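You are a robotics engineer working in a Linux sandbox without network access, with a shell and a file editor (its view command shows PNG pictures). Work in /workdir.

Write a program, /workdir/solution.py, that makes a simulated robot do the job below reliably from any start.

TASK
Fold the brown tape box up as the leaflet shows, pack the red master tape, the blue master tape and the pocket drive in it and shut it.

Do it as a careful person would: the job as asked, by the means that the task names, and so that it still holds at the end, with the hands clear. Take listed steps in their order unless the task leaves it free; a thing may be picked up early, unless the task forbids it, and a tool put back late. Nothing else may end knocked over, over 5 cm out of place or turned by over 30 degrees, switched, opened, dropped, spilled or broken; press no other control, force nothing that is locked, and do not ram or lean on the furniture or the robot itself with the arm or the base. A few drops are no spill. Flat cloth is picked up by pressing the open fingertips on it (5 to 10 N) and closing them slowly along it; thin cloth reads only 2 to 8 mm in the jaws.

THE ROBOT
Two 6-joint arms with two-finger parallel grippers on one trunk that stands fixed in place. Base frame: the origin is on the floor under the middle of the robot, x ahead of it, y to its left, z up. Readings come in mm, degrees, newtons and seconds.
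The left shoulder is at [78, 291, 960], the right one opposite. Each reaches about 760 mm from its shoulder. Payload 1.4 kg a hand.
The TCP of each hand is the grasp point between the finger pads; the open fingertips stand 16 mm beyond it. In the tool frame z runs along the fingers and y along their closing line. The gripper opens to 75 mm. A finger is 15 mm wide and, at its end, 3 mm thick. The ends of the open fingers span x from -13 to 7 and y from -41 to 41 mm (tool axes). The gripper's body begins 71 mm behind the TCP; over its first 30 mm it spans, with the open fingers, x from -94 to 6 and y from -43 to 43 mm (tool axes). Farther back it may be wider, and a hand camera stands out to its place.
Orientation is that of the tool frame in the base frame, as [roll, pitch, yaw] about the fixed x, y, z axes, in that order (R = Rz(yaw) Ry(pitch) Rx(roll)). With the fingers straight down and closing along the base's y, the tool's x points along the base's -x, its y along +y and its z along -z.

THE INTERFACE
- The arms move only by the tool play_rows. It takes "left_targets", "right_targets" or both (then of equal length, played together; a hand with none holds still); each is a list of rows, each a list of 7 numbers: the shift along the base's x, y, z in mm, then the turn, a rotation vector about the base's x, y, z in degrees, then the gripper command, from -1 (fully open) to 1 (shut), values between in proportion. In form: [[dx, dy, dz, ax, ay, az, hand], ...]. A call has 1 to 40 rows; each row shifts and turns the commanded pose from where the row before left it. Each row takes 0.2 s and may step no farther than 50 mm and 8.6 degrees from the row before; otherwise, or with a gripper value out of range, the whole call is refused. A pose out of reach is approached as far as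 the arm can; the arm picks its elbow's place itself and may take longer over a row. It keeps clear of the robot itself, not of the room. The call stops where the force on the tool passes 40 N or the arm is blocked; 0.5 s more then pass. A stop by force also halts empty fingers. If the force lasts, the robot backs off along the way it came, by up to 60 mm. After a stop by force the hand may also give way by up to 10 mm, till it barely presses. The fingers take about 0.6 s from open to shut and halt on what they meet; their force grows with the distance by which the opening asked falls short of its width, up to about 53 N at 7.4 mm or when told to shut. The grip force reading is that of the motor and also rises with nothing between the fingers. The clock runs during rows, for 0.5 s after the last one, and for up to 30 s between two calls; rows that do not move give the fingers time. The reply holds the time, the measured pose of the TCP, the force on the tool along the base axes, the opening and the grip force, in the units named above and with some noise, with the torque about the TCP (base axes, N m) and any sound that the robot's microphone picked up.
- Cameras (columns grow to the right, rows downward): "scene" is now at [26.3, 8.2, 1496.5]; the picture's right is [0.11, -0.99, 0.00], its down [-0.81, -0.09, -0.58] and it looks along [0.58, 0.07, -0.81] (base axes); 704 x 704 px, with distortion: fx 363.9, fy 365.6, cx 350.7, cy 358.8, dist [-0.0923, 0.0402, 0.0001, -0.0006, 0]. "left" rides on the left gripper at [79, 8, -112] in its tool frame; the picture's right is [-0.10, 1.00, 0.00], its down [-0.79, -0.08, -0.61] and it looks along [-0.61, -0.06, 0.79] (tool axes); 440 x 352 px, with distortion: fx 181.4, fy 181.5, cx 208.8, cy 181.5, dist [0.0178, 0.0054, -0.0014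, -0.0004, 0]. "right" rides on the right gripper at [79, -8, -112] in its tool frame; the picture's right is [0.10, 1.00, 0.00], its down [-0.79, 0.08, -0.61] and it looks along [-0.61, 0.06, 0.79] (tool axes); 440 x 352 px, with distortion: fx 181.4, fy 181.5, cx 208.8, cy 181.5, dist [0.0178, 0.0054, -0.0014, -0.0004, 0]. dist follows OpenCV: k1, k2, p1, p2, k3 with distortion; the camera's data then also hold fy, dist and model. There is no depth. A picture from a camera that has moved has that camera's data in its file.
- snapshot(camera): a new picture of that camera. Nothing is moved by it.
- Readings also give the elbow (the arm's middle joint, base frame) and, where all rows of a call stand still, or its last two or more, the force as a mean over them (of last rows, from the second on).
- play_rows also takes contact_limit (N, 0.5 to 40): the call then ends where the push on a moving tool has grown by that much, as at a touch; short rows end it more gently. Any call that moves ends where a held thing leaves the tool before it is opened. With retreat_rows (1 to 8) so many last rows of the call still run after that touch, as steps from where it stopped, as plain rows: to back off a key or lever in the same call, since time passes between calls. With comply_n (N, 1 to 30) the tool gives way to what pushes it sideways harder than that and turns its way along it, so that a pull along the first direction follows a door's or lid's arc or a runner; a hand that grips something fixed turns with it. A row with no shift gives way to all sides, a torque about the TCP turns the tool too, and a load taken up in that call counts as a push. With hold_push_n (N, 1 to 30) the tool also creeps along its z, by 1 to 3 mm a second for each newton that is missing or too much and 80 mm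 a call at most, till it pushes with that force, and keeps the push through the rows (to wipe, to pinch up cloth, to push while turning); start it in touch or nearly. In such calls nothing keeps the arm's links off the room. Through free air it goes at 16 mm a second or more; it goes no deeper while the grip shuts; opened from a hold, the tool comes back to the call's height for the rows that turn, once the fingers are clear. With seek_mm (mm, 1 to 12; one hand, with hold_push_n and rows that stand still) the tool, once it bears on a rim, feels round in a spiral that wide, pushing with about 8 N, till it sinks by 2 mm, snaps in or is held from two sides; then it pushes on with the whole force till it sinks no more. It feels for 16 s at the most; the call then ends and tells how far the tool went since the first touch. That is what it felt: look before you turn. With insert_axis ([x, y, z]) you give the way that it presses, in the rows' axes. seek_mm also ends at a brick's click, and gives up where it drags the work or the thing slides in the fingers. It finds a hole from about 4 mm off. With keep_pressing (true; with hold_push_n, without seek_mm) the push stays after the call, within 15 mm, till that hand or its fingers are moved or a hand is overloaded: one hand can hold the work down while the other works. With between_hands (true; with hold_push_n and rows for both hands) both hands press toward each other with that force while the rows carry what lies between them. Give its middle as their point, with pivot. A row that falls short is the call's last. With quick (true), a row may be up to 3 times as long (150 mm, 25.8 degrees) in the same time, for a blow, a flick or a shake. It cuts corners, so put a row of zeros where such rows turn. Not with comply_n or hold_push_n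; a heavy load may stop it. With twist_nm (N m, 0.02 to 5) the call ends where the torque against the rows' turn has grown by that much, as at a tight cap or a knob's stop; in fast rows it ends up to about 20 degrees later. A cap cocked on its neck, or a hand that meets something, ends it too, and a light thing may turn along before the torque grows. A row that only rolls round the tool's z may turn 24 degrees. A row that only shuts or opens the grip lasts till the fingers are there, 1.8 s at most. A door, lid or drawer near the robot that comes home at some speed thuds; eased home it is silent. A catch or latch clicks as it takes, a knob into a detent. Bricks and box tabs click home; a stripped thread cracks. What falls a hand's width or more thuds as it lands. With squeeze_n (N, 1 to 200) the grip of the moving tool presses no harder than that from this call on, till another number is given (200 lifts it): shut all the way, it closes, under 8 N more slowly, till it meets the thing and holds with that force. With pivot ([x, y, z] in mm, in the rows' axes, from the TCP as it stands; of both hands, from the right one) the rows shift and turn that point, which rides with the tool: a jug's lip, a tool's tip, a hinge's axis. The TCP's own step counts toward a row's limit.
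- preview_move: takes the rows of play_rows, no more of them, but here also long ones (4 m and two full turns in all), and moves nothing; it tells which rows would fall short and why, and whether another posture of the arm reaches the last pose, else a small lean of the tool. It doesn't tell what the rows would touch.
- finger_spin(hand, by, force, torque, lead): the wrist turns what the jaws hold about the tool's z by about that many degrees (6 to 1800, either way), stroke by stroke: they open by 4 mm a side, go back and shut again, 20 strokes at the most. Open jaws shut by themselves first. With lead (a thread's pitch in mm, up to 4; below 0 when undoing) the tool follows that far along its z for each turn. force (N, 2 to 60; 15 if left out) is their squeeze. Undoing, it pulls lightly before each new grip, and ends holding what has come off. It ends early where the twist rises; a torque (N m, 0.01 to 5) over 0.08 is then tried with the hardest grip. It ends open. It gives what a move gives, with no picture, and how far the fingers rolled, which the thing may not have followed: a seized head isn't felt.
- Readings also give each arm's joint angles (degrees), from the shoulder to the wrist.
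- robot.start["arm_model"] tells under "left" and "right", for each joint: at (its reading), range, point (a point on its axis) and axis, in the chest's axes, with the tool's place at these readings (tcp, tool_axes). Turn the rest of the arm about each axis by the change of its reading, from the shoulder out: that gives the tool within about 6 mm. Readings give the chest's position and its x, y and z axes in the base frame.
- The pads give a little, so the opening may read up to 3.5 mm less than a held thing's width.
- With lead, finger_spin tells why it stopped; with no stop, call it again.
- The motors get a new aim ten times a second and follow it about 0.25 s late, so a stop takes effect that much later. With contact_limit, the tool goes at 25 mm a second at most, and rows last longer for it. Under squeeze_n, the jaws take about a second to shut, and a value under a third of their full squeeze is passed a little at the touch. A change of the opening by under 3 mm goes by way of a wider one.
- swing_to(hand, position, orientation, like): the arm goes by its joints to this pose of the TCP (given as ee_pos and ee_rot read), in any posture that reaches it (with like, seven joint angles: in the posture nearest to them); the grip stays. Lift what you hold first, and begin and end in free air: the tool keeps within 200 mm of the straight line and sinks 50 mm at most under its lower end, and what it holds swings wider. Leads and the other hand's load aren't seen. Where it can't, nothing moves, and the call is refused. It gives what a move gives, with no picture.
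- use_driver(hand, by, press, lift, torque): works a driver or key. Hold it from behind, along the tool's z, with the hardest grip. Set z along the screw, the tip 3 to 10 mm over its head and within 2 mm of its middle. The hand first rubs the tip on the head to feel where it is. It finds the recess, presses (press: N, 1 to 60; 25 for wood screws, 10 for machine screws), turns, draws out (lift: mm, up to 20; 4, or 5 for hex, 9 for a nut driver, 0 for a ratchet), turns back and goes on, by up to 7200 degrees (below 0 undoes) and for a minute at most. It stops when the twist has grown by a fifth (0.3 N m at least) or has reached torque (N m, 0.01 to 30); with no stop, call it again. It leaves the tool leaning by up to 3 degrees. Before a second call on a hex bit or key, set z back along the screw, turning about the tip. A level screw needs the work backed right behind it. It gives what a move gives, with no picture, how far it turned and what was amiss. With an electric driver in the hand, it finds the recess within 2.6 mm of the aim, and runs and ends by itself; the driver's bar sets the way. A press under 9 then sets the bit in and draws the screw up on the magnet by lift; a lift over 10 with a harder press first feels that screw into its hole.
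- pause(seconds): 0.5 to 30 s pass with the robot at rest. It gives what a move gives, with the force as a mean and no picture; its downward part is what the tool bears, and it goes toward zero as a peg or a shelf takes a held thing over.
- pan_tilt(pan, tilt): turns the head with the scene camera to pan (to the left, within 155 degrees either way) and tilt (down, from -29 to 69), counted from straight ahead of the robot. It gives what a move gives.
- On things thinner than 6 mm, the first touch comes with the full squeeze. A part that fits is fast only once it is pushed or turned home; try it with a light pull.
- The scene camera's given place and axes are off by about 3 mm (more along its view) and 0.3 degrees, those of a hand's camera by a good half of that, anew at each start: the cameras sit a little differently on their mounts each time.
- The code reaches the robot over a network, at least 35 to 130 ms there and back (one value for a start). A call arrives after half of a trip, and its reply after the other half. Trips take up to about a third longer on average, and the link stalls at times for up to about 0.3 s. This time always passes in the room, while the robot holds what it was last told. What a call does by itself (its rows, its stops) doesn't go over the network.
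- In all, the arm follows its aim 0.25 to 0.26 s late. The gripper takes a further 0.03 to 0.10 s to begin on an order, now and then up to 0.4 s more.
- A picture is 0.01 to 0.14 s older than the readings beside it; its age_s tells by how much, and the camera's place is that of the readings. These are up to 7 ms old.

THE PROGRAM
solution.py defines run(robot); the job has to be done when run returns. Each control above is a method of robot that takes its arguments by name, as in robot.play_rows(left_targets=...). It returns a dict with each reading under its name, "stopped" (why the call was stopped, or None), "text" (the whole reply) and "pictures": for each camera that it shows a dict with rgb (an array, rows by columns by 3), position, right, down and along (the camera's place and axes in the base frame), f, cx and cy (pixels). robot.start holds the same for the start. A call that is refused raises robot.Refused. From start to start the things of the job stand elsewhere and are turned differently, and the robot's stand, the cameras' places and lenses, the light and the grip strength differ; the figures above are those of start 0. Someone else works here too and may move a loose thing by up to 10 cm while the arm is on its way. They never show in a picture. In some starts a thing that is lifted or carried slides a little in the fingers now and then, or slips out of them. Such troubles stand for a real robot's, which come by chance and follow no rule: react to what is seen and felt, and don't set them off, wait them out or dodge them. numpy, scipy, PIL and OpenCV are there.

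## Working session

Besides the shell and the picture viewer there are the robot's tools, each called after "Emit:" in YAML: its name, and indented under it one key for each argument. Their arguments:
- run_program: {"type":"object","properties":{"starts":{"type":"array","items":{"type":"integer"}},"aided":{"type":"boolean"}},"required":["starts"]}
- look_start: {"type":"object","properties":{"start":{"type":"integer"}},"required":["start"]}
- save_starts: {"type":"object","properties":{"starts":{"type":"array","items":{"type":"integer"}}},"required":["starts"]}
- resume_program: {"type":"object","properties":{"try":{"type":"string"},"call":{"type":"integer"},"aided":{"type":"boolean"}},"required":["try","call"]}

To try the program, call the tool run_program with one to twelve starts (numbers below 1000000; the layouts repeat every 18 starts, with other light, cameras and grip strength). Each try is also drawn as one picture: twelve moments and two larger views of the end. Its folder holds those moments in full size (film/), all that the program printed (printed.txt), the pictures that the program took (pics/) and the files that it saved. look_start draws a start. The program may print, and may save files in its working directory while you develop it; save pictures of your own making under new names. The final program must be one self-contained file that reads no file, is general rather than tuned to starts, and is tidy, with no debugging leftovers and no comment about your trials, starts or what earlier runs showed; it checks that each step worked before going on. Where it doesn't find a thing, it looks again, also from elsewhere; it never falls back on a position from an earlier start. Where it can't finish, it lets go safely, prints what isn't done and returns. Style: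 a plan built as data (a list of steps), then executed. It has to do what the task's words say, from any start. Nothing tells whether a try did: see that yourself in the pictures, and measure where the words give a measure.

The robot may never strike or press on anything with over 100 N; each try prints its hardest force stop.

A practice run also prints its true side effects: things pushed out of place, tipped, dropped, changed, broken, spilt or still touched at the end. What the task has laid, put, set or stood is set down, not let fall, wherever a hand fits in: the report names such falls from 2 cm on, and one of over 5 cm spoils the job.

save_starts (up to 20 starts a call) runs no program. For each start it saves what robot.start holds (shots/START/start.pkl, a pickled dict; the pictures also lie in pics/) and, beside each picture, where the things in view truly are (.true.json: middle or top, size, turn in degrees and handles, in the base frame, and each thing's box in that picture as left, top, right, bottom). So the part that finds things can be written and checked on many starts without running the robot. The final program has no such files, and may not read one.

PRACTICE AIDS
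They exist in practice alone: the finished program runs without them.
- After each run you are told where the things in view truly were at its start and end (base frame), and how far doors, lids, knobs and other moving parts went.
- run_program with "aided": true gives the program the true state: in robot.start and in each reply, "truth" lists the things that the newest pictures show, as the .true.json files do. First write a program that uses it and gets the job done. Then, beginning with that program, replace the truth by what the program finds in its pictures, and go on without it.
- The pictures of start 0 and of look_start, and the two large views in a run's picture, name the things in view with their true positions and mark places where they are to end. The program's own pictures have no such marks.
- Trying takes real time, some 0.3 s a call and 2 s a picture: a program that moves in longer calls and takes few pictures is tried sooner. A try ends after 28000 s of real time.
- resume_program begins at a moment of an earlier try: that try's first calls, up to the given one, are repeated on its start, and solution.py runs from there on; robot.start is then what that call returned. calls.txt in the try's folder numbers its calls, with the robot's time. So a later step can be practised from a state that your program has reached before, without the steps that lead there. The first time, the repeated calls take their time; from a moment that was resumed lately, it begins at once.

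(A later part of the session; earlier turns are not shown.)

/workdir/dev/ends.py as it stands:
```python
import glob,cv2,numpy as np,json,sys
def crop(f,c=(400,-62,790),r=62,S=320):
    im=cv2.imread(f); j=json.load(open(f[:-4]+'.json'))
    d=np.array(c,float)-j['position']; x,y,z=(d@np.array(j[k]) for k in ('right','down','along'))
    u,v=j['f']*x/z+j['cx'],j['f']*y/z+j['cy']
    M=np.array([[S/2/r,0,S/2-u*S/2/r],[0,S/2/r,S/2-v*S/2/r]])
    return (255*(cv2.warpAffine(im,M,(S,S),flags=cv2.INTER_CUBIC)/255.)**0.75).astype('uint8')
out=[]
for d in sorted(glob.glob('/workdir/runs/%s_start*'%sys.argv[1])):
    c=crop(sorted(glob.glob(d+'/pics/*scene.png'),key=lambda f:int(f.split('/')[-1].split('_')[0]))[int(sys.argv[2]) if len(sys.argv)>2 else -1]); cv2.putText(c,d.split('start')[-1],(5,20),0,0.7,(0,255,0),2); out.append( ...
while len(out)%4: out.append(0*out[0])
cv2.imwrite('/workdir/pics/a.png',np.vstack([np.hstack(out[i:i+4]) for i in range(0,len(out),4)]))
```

```bash
cd /workdir && cmp solution.py /tmp/solution_065.py && echo same && wc -l solution.py && python3 dev/ends.py 066 && ls -la pics/a.png
```

```text
same
1999 solution.py
-rw-r--r-- 1 agent agent 1399387 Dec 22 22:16 pics/a.png
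```

View /workdir/pics/a.png

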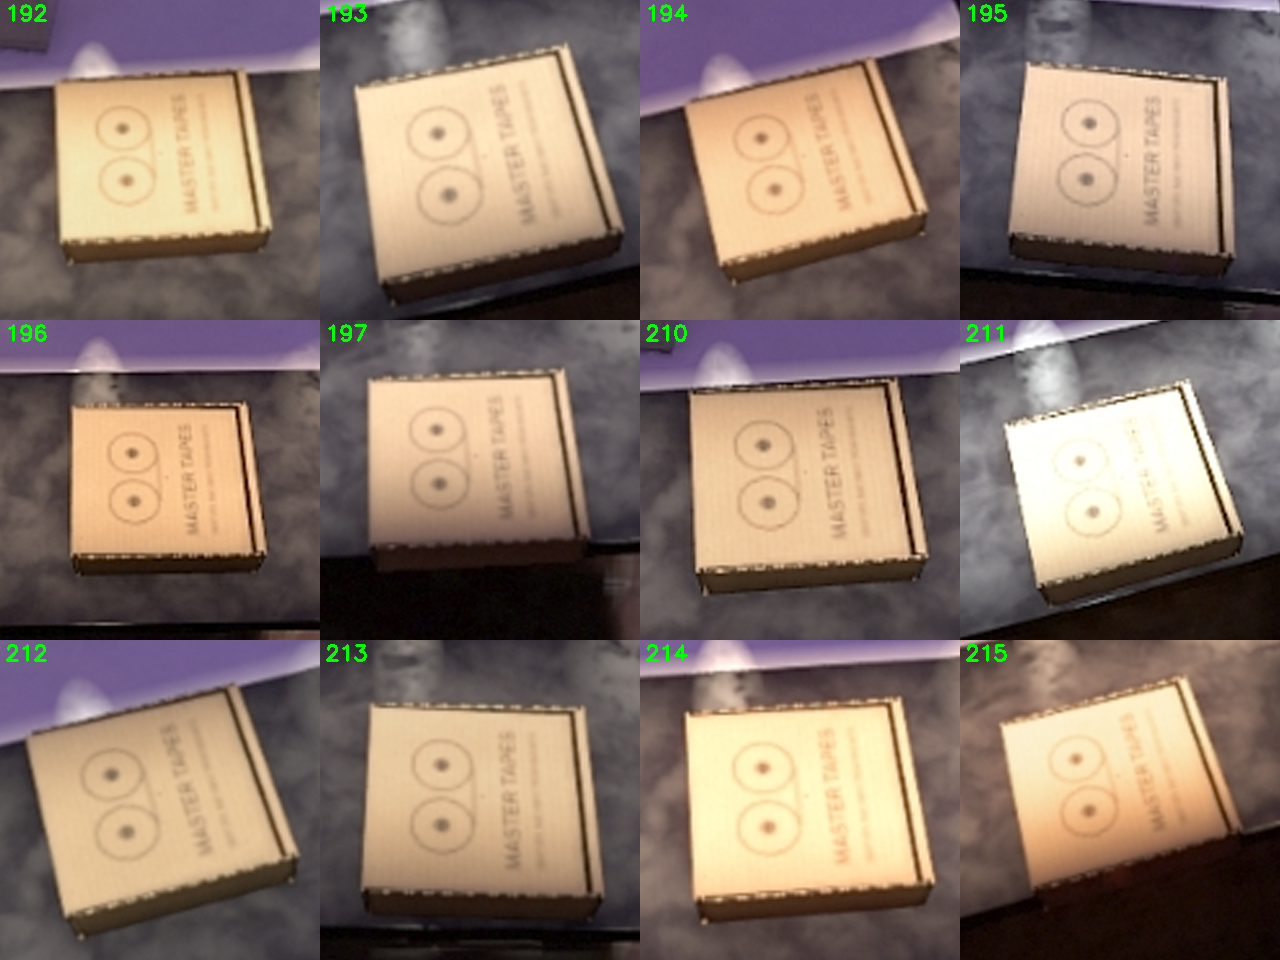

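```bash
cd /workdir && ls && ls -d */*066* 2>/dev/null | head -20; cat dev/ends.py
```

```text
__pycache__
dev
pics
runs
shots
solution.py
src
start0
tab.py
runs/066_start192
runs/066_start193
runs/066_start194
runs/066_start195
runs/066_start196
runs/066_start197
runs/066_start210
runs/066_start211
runs/066_start212
runs/066_start213
runs/066_start214
runs/066_start215
import glob,cv2,numpy as np,json,sys
def crop(f,c=(400,-62,790),r=62,S=320):
    im=cv2.imread(f); j=json.load(open(f[:-4]+'.json'))
    d=np.array(c,float)-j['position']; x,y,z=(d@np.array(j[k]) for k in ('right','down','along'))
    u,v=j['f']*x/z+j['cx'],j['f']*y/z+j['cy']
    M=np.array([[S/2/r,0,S/2-u*S/2/r],[0,S/2/r,S/2-v*S/2/r]])
    return (255*(cv2.warpAffine(im,M,(S,S),flags=cv2.INTER_CUBIC)/255.)**0.75).astype('uint8')
out=[]
for d in sorted(glob.glob('/workdir/runs/%s_start*'%sys.argv[1])):
    c=crop(sorted(glob.glob(d+'/pics/*scene.png'),key=lambda f:int(f.split('/')[-1].split('_')[0]))[int(sys.argv[2]) if len(sys.argv)>2 else -1]); cv2.putText(c,d.split('start')[-1],(5,20),0,0.7,(0,255,0),2); out.append(c)
while len(out)%4: out.append(0*out[0])
cv2.imwrite('/workdir/pics/a.png',np.vstack([np.hstack(out[i:i+4]) for i in range(0,len(out),4)]))
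```

```bash
cd /workdir && ls runs/066_start215 runs/066_start215/film; cat runs/066_start215/printed.txt | tail -20; ls runs/066_start215*.png 2>/dev/null; ls runs | tail -5
```

```text
runs/066_start215:
calls.txt
film
film.png
pics
printed.txt
solution.py

runs/066_start215/film:
00_0s.png
01_73s.png
02_255s.png
03_388s.png
04_516s.png
05_735s.png
06_880s.png
07_964s.png
08_1052s.png
09_1117s.png
10_1252s.png
11_1370s.png
The box is folded, packed and shut.
066_start211
066_start212
066_start213
066_start214
066_start215
```

View /workdir/runs/066_start215/film.png

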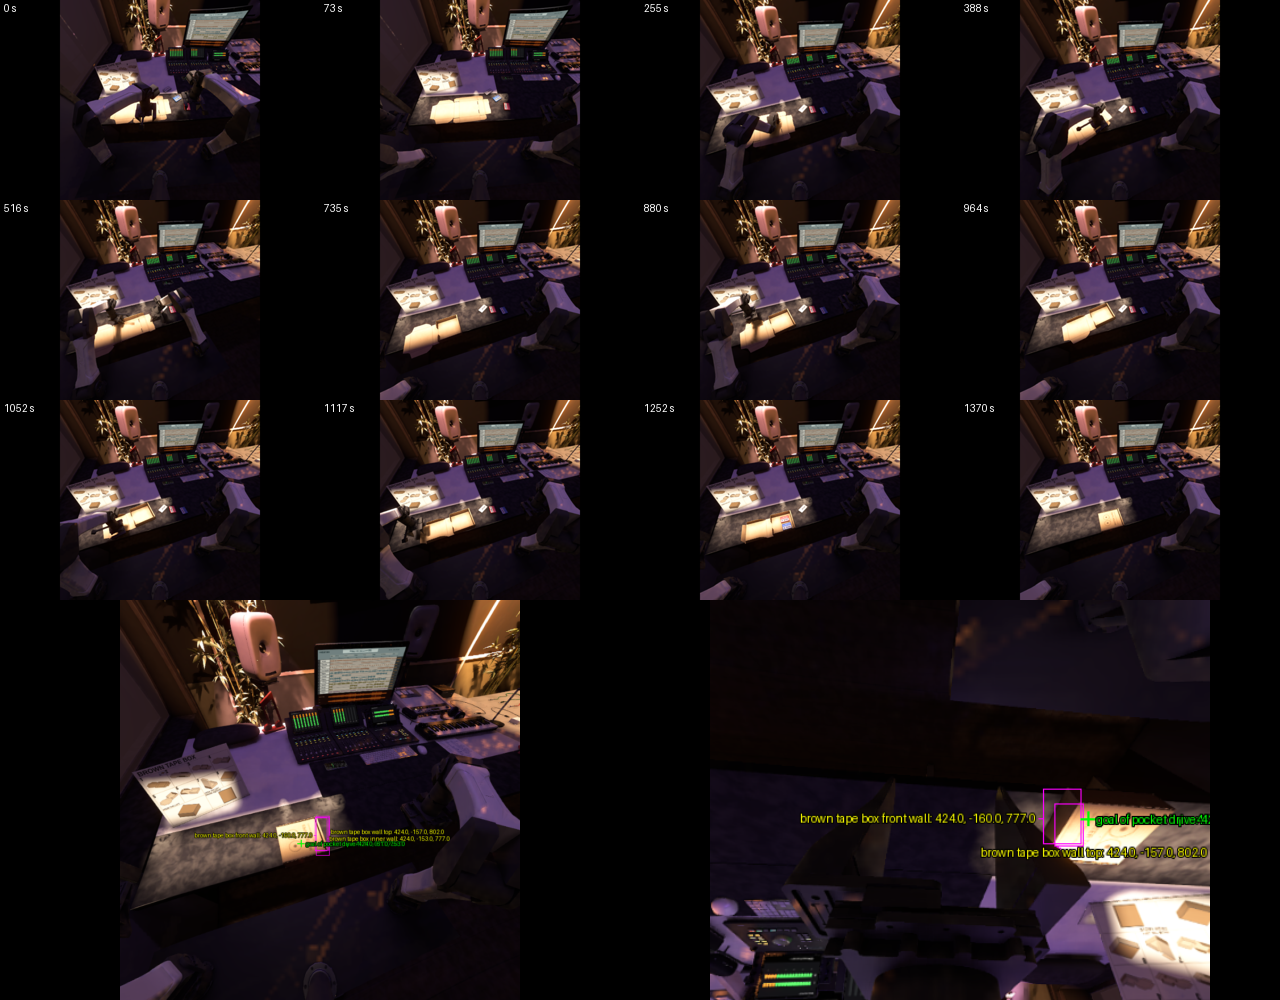

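View /workdir/runs/066_start197/film.png

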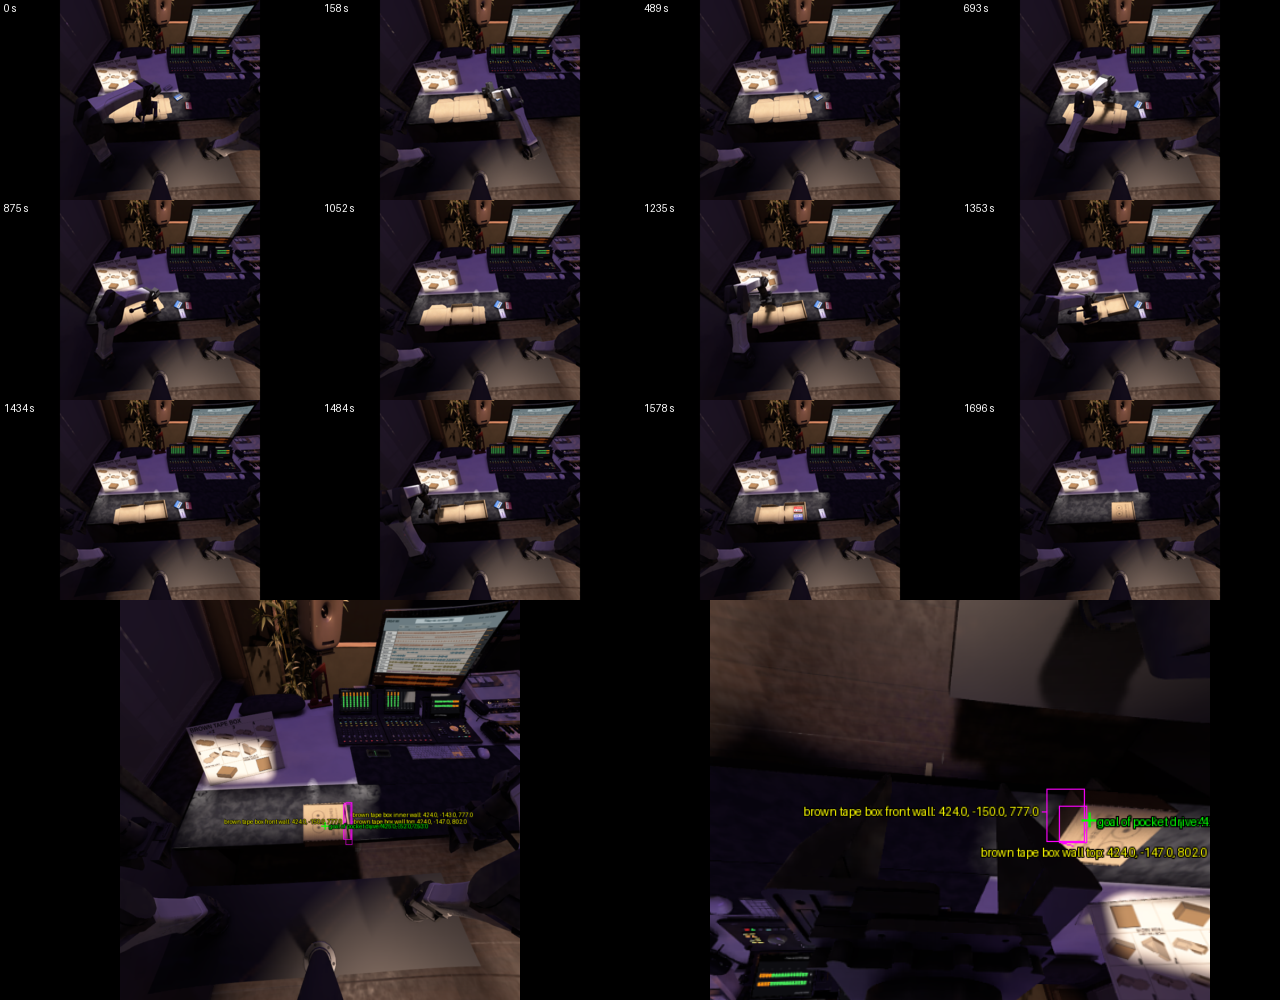

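```bash
cd /workdir && head -5 runs/065_start185/calls.txt; grep -ci click runs/065_start185/calls.txt runs/066_start193/calls.txt; wc -l runs/065_start185/calls.txt; cat runs/065_start185/printed.txt; cat runs/066_start193/printed.txt; grep -n "click\|sound" solution.py; grep -n "^def \|^class \|^    def " solution.py
```

```text
1 3.0 s play_rows
2 4.1 s pause
3 4.2 s snapshot
4 8.3 s play_rows
5 9.4 s pause
runs/065_start185/calls.txt:0
runs/066_start193/calls.txt:0
700 runs/065_start185/calls.txt
The box is folded, packed and shut.
The box is folded, packed and shut.
278:        self.reading, self.carrying, self.clicks, self.adrift = robot.start, None, 0, set()
385:            self.clicks += str(self.reading.get("heard")).count("click")
1608:    shut, clicks = closing(9, 10, 0, 0).but(opening=0), rig.clicks
1611:        if rig.clicks > clicks or rig.width("right") > 25:
21:def vec(*values):
25:def unit(v):
30:def turn(rotvec):
35:def turn_of(matrix):
40:def rx(a):
44:def ry(a):
48:def rz(a):
52:def sind(a):
56:def cosd(a):
60:def atan2d(y, x):
64:def wrap(a, period=360.0):
79:def side_of(hand):
83:def shoulder(hand):
87:def forward(hand, q):
103:def inverse(hand, p, R):
123:def nearest_joints(hand, p, R, point):
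145:def weight_torques(hand, q):
154:def bent(hand, q, errors):
161:def true_pose(hand, q, errors):
166:def joints_for(hand, p, R, point, errors):
177:class Frame:
180:    def __init__(self, origin, axes):
183:    def at(self, x, y, z=0.0):
186:    def local(self, points):
189:    def world(self, points):
192:    def seen_from(self, other):
195:    def nudged(self, change):
199:    def child(self, x, y, yaw):
215:class Trouble(Exception):
219:class Stopped(Trouble):
223:def fingertip(side, opening):
228:class Goal:
235:    def __init__(self, place, axes, opening, point=TIP, loads=(), pace=25.0, rows=1):
241:    def but(self, **changes):
246:    def about(self, point):
251:    def eased(self, rows=3):
254:    def toward(self, other, share):
260:def bending(hand, q, goal):
267:def fits_rows(hand, start, end, count):
273:class Rig:
276:    def __init__(self, robot):
285:    def restart(self, hand, opening):
291:    def joints(self, hand):
294:    def width(self, hand):
297:    def laden(self, hand):
300:    def grips_card(self, hand):
303:    def force(self, hand):
306:    def pose(self, hand):
309:    def where(self, hand, point=TIP):
313:    def joints_at(self, hand, goal):
316:    def reaches(self, hand, goal, elbow=0.0):
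321:    def exerts(self, hand, goal):
328:    def order_for(self, hand, goal):
336:    def line(self, hand, goals):
349:    def swing(self, hand, goal, height):
360:    def orders_for(self, steps):
373:    def play(self, steps, squeeze):
396:    def move(self, squeeze=None, **ways):
419:    def let_go(self, hand):
430:    def back_off(self):
444:    def anchor(self, hand, q):
455:    def go(self, hand, *goals, squeeze=None):
458:    def aim(self, hand, *goals, squeeze=None):
463:    def travel(self, height=90.0, **goals):
470:    def wait(self, seconds):
473:    def turn_head(self):
477:    def park(self, *hands):
486:def mirrored(half):
490:def box_panels():
497:    def add(name, parent, pivot, axis, outline):
525:def placed_panels(angles):
535:def rim_points(name, step=6.0):
547:def slab(name):
557:def first_met(frames, eye, points):
569:def on_table(pose):
575:def gripper_parts(opening, laden):
590:class View:
593:    def __init__(self, camera, picture, rig):
605:    def pixels(self, points):
616:    def blank_mask(self):
619:    def paint(self, mask, points):
627:def sample(image, pixels, order=1, outside=0.0):
631:class Outline:
638:    def __init__(self, view, camera, angles, hidden):
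677:    def in_box(self, angles, vectors, are_points=1):
682:    def pixels(self, camera, angles):
685:    def profiles(self, reach):
694:    def edges(self, reach):
702:    def crosswise(self, angles):
706:    def support(self, reach=1.5):
722:class Eyes:
725:    def __init__(self, rig):
737:    def pose(self):
741:    def box(self):
744:    def angle(self, crease):
747:    def expect(self, index, value, spread):
752:    def folded(self, crease, angle, spread=3.0):
755:    def pin(self, crease, angle):
760:    def moved(self, pose=None, spread=4.0):
766:    def doubt(self, amount, camera):
774:    def take(self, camera):
778:    def camera(self, view, state=None):
789:    def hidden(self, view):
808:    def outline(self, view, angles=None):
812:    def trust_head(self):
817:    def fit(self, view, guesses=({},), poses=(), least=0.45):
837:    def trial(self, view, hidden, least):
877:    def search(self, outline, slopes, prior):
891:    def overhead(self, view, image, frame, count, pitch, height):
899:    def match(self, view, names, centre, reach, pitch, yaws):
965:    def refine(self, view, name, pose, reach=16.0):
971:    def items(self, view, names, known, misled):
984:    def locate(self, view, guesses):
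1012:    def desk_edge(self, view):
1025:class Job:
1028:    def __init__(self, robot):
1035:    def box(self):
1038:    def expect(self, *guesses):
1043:    def see(self, camera, find, doubts, guesses=None):
1054:    def look(self, camera, guesses=None, least=0.45):
1057:    def overview(self):
1067:    def find_items(self):
1080:    def approach(self, hand, aim, height=75.0, from_above=False, least=0.45):
1098:    def station(self, purpose):
1115:def survey(job):
1130:def press_down(goal, force):
1135:def lift_off(rig, hand, height=30.0):
1140:def slide(rig, hand, goal, shift, push, grip):
1149:def fingertips_on(rig, hand, spot, elbow):
1156:def hold_down(job, hand, y, push, lean):
1163:def bring_box(job, pose, good=lambda: False):
1174:def shift_box(job, pose):
1178:    def way(grip):
1199:def drag_box(job, pose):
1220:def rest_angle(bend):
1225:class Pinch:
1228:    def __init__(self, job, crease):
1233:    def goal(self, inset, tilt, width, order, push=0.0, inward=0.0, outer=0.0, height=0.0, box=None, **timing):
1242:    def lookout(self, angle):
1246:    def lean(self, box, steep=False):
1254:    def station(self):
1259:    def well_placed(self, station):
1266:    def width_for(self, inset, bend, tilt):
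1272:    def stroke(self, angle, final):
1282:    def seat(self, inset, outer):
1296:    def pry(self, angle, inset, tilt, _):
1321:    def lift(self, angle, inset, tilt, final):
1339:    def press_over(self, angle, inset, tilt, final):
1351:    def leave(self, inset):
1359:def bend_ears_back(job, side):
1366:def fold_panel(job, crease, target, final):
1398:def fold_ears(job):
1414:def fold_ear(job, crease, side, end, target):
1419:    def goal(angle, opening, height=28.0):
1445:def follow(job, hand, goals, gain=0.15, most=8.0, sideways=1.0, near=7.0):
1465:def is_locked(job):
1469:def fold_front(job):
1501:def hold_square(job):
1503:    def goal(height, width, push=0.0, **timing):
1512:def raise_front(job):
1526:def upright_from(angle):
1531:def pushing_front(job, wall, direction, lean, width, force, lever):
1539:def stand_front(job, wall, bent):
1554:def bend_over(job, bent):
1587:def catch_front(job, wall):
1589:    def pushing(angle, force, lift=0.0):
1600:def lock_front(job):
1604:    def closing(width, height, push, lean):
1618:def leave_front(rig):
1624:def press_front(job):
1642:def grasp_of(job, pose):
1649:def crowding(job, name, spot):
1658:def spare_spot(job, name):
1664:def gap_to_box(job, spot):
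1670:def in_the_way(job, name):
1675:def sight(job, name, goal):
1689:def alike(pose, other, reach):
1693:def touching(job, spot, height=THICK, elbow=15):
1699:def drag_cost(job, name, shift):
1704:def drag_item(job, name):
1708:    def short(shift):
1717:def hook_item(job, name):
1731:def slide_item(job, name, start, shift, push):
1738:def draw_in(job, name):
1745:def pick_up(job, name):
1768:def carry(job, name, goal):
1775:def set_down(job, name, goal):
1790:def put_aside(job, name):
1798:def clear_desk(job):
1811:def lies_at(job, name, pose):
1817:def pack(job, name, x, y, spin):
1847:def on_lid(box, hinge, lever, angle, lean, force=0.0, **timing):
1854:def shoehorn(box, lean, force=3.0, back=0.0, **timing):
1862:def is_shut(job):
1866:def shut_lid(job):
1883:def raise_lid(job):
1906:def lift_lid(job):
1910:    def by_flap(angle, opening, out=16.0):
1920:def reach_lid(job):
1929:def tuck_lid(job):
1943:def press_lid(job):
1973:def attempt(job, action, arguments):
1989:def run(robot):
```

```bash
cd /workdir && sed -n 1440,1640p solution.py; sed -n 1945,1999p solution.py; cat dev/wt.py; cat dev/mk.sh
```

```text
# ---------------------------------------------------------------- the front wall

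FLEX = 0.3      # mm that a fingertip gives way for each newton, unseen by the readings


def follow(job, hand, goals, gain=0.15, most=8.0, sideways=1.0, near=7.0):
    """Goes through goals one call at a time and adds force where the hand lags behind."""
    rig, extra = job.rig, np.zeros(3)
    for goal in goals:
        for _ in range(3):
            rig.go(hand, goal.but(force=goal.force + extra))
            lag = (goal.place + FLEX * (goal.force + extra) - rig.where(hand, goal.point)) * vec(sideways, sideways, 1)
            if rig.width(hand) > goal.opening + 10:
                raise Trouble("card is jammed in the jaws")
            extra = np.clip(extra + gain * lag, -most, most)
            if np.linalg.norm(lag) < near:
                break


WALL_TOP = vec(-10, -97, 52.5)
FRONT_LOCKED = {"front wall": 90, "wall top": 82, "inner wall": 98, "near front ear": 90, "far front ear": 90}
FRONT_SPRUNG = [{"front wall": wall, "wall top": top, "inner wall": inner}
                for wall, top, inner in ((51, 45, 50), (51, 34, 72), (51, 45, 10), (51, 5, 5), (68, 22, 3), (30, 5, 5), (28, 10, 72))]


def is_locked(job):
    return all(job.eyes.angle(crease) > FRONT_LOCKED[crease] - 16 for crease in ("front wall", "wall top", "inner wall"))


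def fold_front(job):
    """Stands the front wall up and rolls the inner wall down over the ears until its tabs lock."""
    rig, eyes = job.rig, job.eyes
    if not is_locked(job):
        bring_box(job, job.station("walls"))
        wall, bent = eyes.angle("front wall"), eyes.angle("wall top") + eyes.angle("inner wall")
        if wall < 15:
            raise_front(job)
        hold_square(job)
        if bent > 78:
            catch_front(job, wall)
        else:
            bent = max(0.0, bent) * (wall >= 15)
            stand_front(job, wall, bent)
        if bent > 78 or bend_over(job, bent):
            lock_front(job)
        leave_front(rig)
        rig.park("right")
        rig.go("left", rig.goal["left"].eased())
        rig.go("left", rig.goal["left"].but(opening=OPEN, rows=2), squeeze=200)
        lift_off(rig, "left", 70)
        job.overview()
    if is_locked(job):
        press_front(job)
        job.expect(FRONT_LOCKED, *FRONT_SPRUNG)
        job.overview()
    if not is_locked(job):
        raise Trouble("the inner wall did not lock")
    for crease in ("wall top", "inner wall"):
        eyes.pin(crease, FRONT_LOCKED[crease])


def hold_square(job):
    """One left fingertip holds the base down while the other finger holds the near side upright, as a stop for the front wall."""
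    def goal(height, width, push=0.0, **timing):
        axes = job.box.axes @ rx(-18) @ rz(-90) @ DOWN
        inner = fingertip(np.sign(axes[:, 1] @ job.box.axes[:, 0]), width)
        return Goal(job.box.at(-35, 45, height), axes, width, inner, [(inner, -push * Z)], **timing)
    job.approach("left", lambda: goal(72, OPEN), least=0.33)
    job.rig.go("left", goal(72, OPEN), goal(12, OPEN, pace=16.0), goal(1, OPEN, pace=6.0), goal(1, OPEN, 22, rows=4))
    job.rig.go("left", goal(1, 58, 22, rows=4).but(opening=46), goal(1, 58, 22, rows=3).but(opening=46), squeeze=8)


def raise_front(job):
    """The left hand lifts the box by an ear so that the right one gets under the inner wall."""
    rig = job.rig
    grip = lambda height, opening, roll=0: Goal(job.box.at(-64, -95.5, height), job.box.axes @ ry(roll) @ DOWN, opening)
    under = lambda y, z: Goal(job.box.at(-10, y, z), job.box.axes @ rx(52) @ DOWN, 0, pace=16.0)
    job.approach("right", lambda: under(-222, 60))
    job.approach("left", lambda: grip(72, 36))
    rig.move(left=[grip(28, 36), grip(28, 0).but(rows=3), grip(58, 0, 9).but(pace=10.0)], right=[under(-222, 9)])
    rig.go("right", under(-188, 12).but(pace=9.0))
    rig.go("left", grip(44, 0, 5).but(pace=8.0), grip(44, 30, 5).but(rows=2), grip(84, 30))
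    job.eyes.folded("front wall", 4, 5.0)
    job.eyes.moved(spread=10.0)


def upright_from(angle):
    """The direction, in the box's frame, of a front wall that is raised by an angle."""
    return vec(0, -cosd(angle), sind(angle))


def pushing_front(job, wall, direction, lean, width, force, lever):
    """The inner fingertip on the inner wall, which points along direction, with the front wall at the angle wall."""
    point, normal = fingertip(1, width + 3), upright_from(min(direction, 125) + 90)
    top = vec(-10, -97, 1.5) + 51 * upright_from(wall) + 2.5 * upright_from(wall + min(90, 1.5 * (direction - wall)))
    return Goal(job.box.at(*(top + lever * upright_from(direction) - 3 * normal)), job.box.axes @ rx(lean) @ DOWN, width, point,
                [(point, force * job.box.axes @ normal)], pace=12.0)


def stand_front(job, wall, bent):
    """Raises the front wall by the inner wall; where that is bent from it already, it is pushed close to the crease."""
    closer, firmer = np.interp(bent, (20, 50), (0, 10)), np.interp(bent, (20, 50), (0, 1.5))
    stages = [pushing_front(job, angle, angle + bent, lean, width, 3 + firmer, lever - closer) for angle, lean, width, lever in
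              ((8, 52, 0, 34), (20, 52, 0, 32), (32, 48, 0, 30), (44, 42, 0, 28), (56, 35, 10, 26), (68, 35, 30, 25), (80, 35, 50, 24))
              if angle > wall - 14]
    if wall >= 15:
        outside = stages[0].eased().but(place=stages[0].place - 55 * job.box.axes[:, 1], pace=20.0)
        job.approach("right", lambda: outside.but(place=outside.place + 40 * Z), height=100.0)
        job.rig.go("right", outside)
    job.expect(FRONT_LOCKED, *FRONT_SPRUNG)
    job.rig.go("right", *stages)
    follow(job, "right", [pushing_front(job, 90, 90 + bent, 35, 62, 4 + firmer, 24 - closer)], 0.3, sideways=0.0, near=3.5)


def bend_over(job, bent):
    """Cranks the inner wall over the ears, pushing square to it wherever it has got to; says whether it lies level.

    The fingertip stays close to the wall's top, or else the inner crease gives way first and the tabs end too high.
    At the end it slides out toward the tabs. The first push, against the ears, tells where the wall truly stands.
    """
    rig, box = job.rig, job.box
    tip = lambda: box.local(rig.where("right", rig.goal["right"].point))
    rig.go("right", rig.goal["right"].but(force=rig.goal["right"].force + 2 * box.axes @ upright_from(180 + bent), rows=3))
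    rise = tip()[2] - WALL_TOP[2]
    felt = np.clip(tip()[1] - WALL_TOP[1] - (rise * sind(bent + 5) - 4) / cosd(bent + 5), -12, 12)
    error = 4 + (felt - 4) * cosd(bent) ** 2
    hinge, moment, outward, last = WALL_TOP + error * Y, 170.0, 0.0, 0.0
    job.eyes.state[POSE][:2] += 0.7 * error * box.axes[:2, 1]
    for _ in range(18):
        _, y, z = tip() - hinge
        radius, angle = np.hypot(y, z), atan2d(z, -y) % 360
        direction = angle + np.degrees(4 / radius)
        if direction > 194 or (direction > 180 and radius > 29):
            return radius < 55
        wanted = np.interp(direction, (160, 180), (26, 35))
        moment, last = moment + 35 * (direction < min(last + 4, 180)), direction
        outward = np.clip(0.5 * outward + 0.3 * (wanted - radius), -2, 7)
        push = min(moment / radius, np.interp(direction, (170, 185), (12, 7)))
        width = np.interp(direction, (112, 172), (62, 43))
        point = fingertip(1, width + 3)
        place = hinge + (radius + np.clip(wanted - radius, -4, 8)) * upright_from(min(angle + 13, 183))
        force = push * upright_from(direction + 95) + outward * upright_from(direction + 5)
        rig.go("right", Goal(box.at(*place), box.axes @ rx(np.interp(direction, (90, 180), (35, 13))) @ DOWN, width, point,
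                             [(point, box.axes @ force)], pace=8.0, rows=2))
    return last > 174


def catch_front(job, wall):
    """Pushes a front wall that has sprung back upright again with the outer finger, the other one over the inner wall."""
    def pushing(angle, force, lift=0.0):
        outer, normal = fingertip(-1, 58), vec(0, sind(angle), cosd(angle))
        place = vec(-10, -97 - 39 * cosd(angle) - lift, 1.5 + 39 * sind(angle) + lift) - 2 * normal
        return Goal(job.box.at(*place), job.box.axes @ rx(np.interp(angle, (50, 90), (48, 22))) @ DOWN, 58, outer,
                    [(outer, force * job.box.axes @ normal)], pace=12.0)
    job.approach("right", lambda: pushing(wall, 0, 40), height=100.0)
    job.expect(FRONT_LOCKED, *FRONT_SPRUNG)
    job.rig.go("right", pushing(wall, 0, 40), pushing(wall - 8, 0))
    follow(job, "right", [pushing(angle, 6) for angle in np.linspace(wall, 90, 4)[1:]], sideways=0.5)


def lock_front(job):
    """Presses the inner wall down, then shuts the jaws on both walls and rocks them until the tabs drop into their slots."""
    rig, box = job.rig, job.box

    def closing(width, height, push, lean):
        outer, inner = fingertip(-1, width), fingertip(1, width)
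        return Goal(box.at(-10, -99, height), box.axes @ rx(lean) @ DOWN, width, outer, [(inner, -push * Z), (outer, 2 * box.axes @ Y)], pace=8.0)
    follow(job, "right", [closing(*stage) for stage in ((39, 38, 8, 9), (33, 24, 8, 5), (27, 14, 5, 2), (20, 10, 3, 0))], sideways=0.0)
    shut, clicks = closing(9, 10, 0, 0).but(opening=0), rig.clicks
    for _ in range(4):
        rig.go("right", shut.but(rows=3), shut.but(rows=5), squeeze=200)
        if rig.clicks > clicks or rig.width("right") > 25:
            break
        for lean in (-6, -12, 6):
            rig.go("right", closing(9, 10, 0, lean).but(opening=0, force=-8 * Z, rows=4), squeeze=24)
    rig.go("right", shut.but(rows=3), squeeze=10)


def leave_front(rig):
    loose = rig.goal["right"].eased().about(TIP)
    loose = loose.but(opening=max(26, min(OPEN, rig.width("right") + 14)))
    rig.go("right", loose, loose.but(place=vec(*loose.place[:2], TABLE + 118), pace=25.0, rows=1), squeeze=200)


def press_front(job):
    """Presses the inner wall home with the flank of the shut fingers."""
    goal = lambda height: Goal(job.box.at(-10, -81, height), job.box.axes @ rx(48) @ DOWN, 0)
    job.approach("right", lambda: goal(80))
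    pressing = goal(48).but(force=job.box.axes @ vec(0, -4, -24), rows=5)
    job.rig.go("right", goal(80), goal(58).but(pace=10.0), goal(48).but(pace=5.0), pressing, pressing.but(rows=12))
    lift_off(job.rig, "right", 35)
    job.eyes.moved()


# ---------------------------------------------------------------- the things to pack

GRIP_HEIGHT = 6.0
SPARE_SPOTS = [vec(x, y) for x in range(300, 470, 20) for y in range(-230, -500, -20)]
DRAGS = [length * vec(cosd(way), sind(way)) for length in (35, 60, 90, 125) for way in range(0, 360, 15)]
PAD_SIDE = -200.0       # behind the mat and to the right of this y the desk bears a raised pad

    job.rig.go("left", lid(178, 8, 6), lid(180, 14, 5), lid(180, 14, 10))
    gap = job.box.local(job.rig.where("left"))[2] - TOP_HINGE[1]
    lift_off(job.rig, "left", 60)
    if gap > 12:
        raise Trouble("the lid does not go home")


# ---------------------------------------------------------------- the plan

PLAN = [
    ("find the box", survey),
    ("put the things aside", clear_desk),
    ("fold up the far side", fold_panel, "far side", 82, 153),
    ("fold up the near side", fold_panel, "near side", 78, 153),
    ("fold in the ears", fold_ears),
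    ("roll and lock the front wall", fold_front),
    ("fold up the far wing", fold_panel, "far wing", 87, 164),
    ("fold up the near wing", fold_panel, "near wing", 88, 165),
    ("fold up the flap", fold_panel, "flap", 60, 126),
    ("pack the red tape", pack, "red tape", 39, -36, 90),
    ("pack the blue tape", pack, "blue tape", -39, -36, 90),
    ("pack the pocket drive", pack, "pocket drive", -5, 47, 0),
    ("press the front wall home", press_front),
    ("shut the lid", shut_lid),
]
ATTEMPTS = 6


def attempt(job, action, arguments):
    """Does one step; after a trouble it clears the hands, looks anew and tries again. Gives the last trouble, if any."""
    trouble = None
    for _ in range(ATTEMPTS):
        try:
            if trouble:
                job.rig.back_off()
                job.overview()
            action(job, *arguments)
            return None
        except Exception as error:
            trouble = error
            print("trouble:", error)
    return trouble


def run(robot):
    job = Job(robot)
    for index, (_, action, *arguments) in enumerate(PLAN):
        trouble = attempt(job, action, arguments)
        if trouble:
            with contextlib.suppress(Trouble, robot.Refused):
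                job.rig.back_off()
                job.rig.park(*HANDS)
            print("Not done: %s (%s)." % ("; ".join(step[0] for step in PLAN[index:]), trouble))
            return
    print("The box is folded, packed and shut.")
import pickle,glob,sys,re,numpy as np
for f in sorted(glob.glob('/workdir/runs/%s_*/log.pkl'%sys.argv[1])):
    L=pickle.load(open(f,'rb'));tr=[]
    for n,(name,k,o) in enumerate(L):
        T={t['name'].replace('brown tape box','').strip():t for t in o.get('truth') or []}
        if 'wall top' in T and 'inner wall' in T and o.get('time'): tr.append((o['time'],T['wall top']['now'],T['inner wall']['now'],T.get('front wall',{}).get('now',0),n))
    tr=np.array(tr)
    if not len(tr) or tr[:,1].max()<30: continue
    lk=np.where((tr[:,1]+tr[:,2]>172)&(tr[:,3]>85))[0]
    if not len(lk): print(f.split('/')[-2],'no lock');continue
    t0=tr[lk[0],0]
    print(f.split('/')[-2],'maxWT %.0f maxIW %.0f'%(tr[:,1].max(),tr[:,2].max()),'WT after',np.interp(t0+np.array([10,20,30,45,60,100,150,200,300,400,500,900]),tr[:,0],tr[:,1]).round().astype(int))
#!/bin/bash
# mk.sh 'python overrides'
cd /workdir/src; cat p[0-9]*.py zz_dev.py > ../solution.py; echo "$1" >> ../solution.py; python3 -m py_compile ../solution.py
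```

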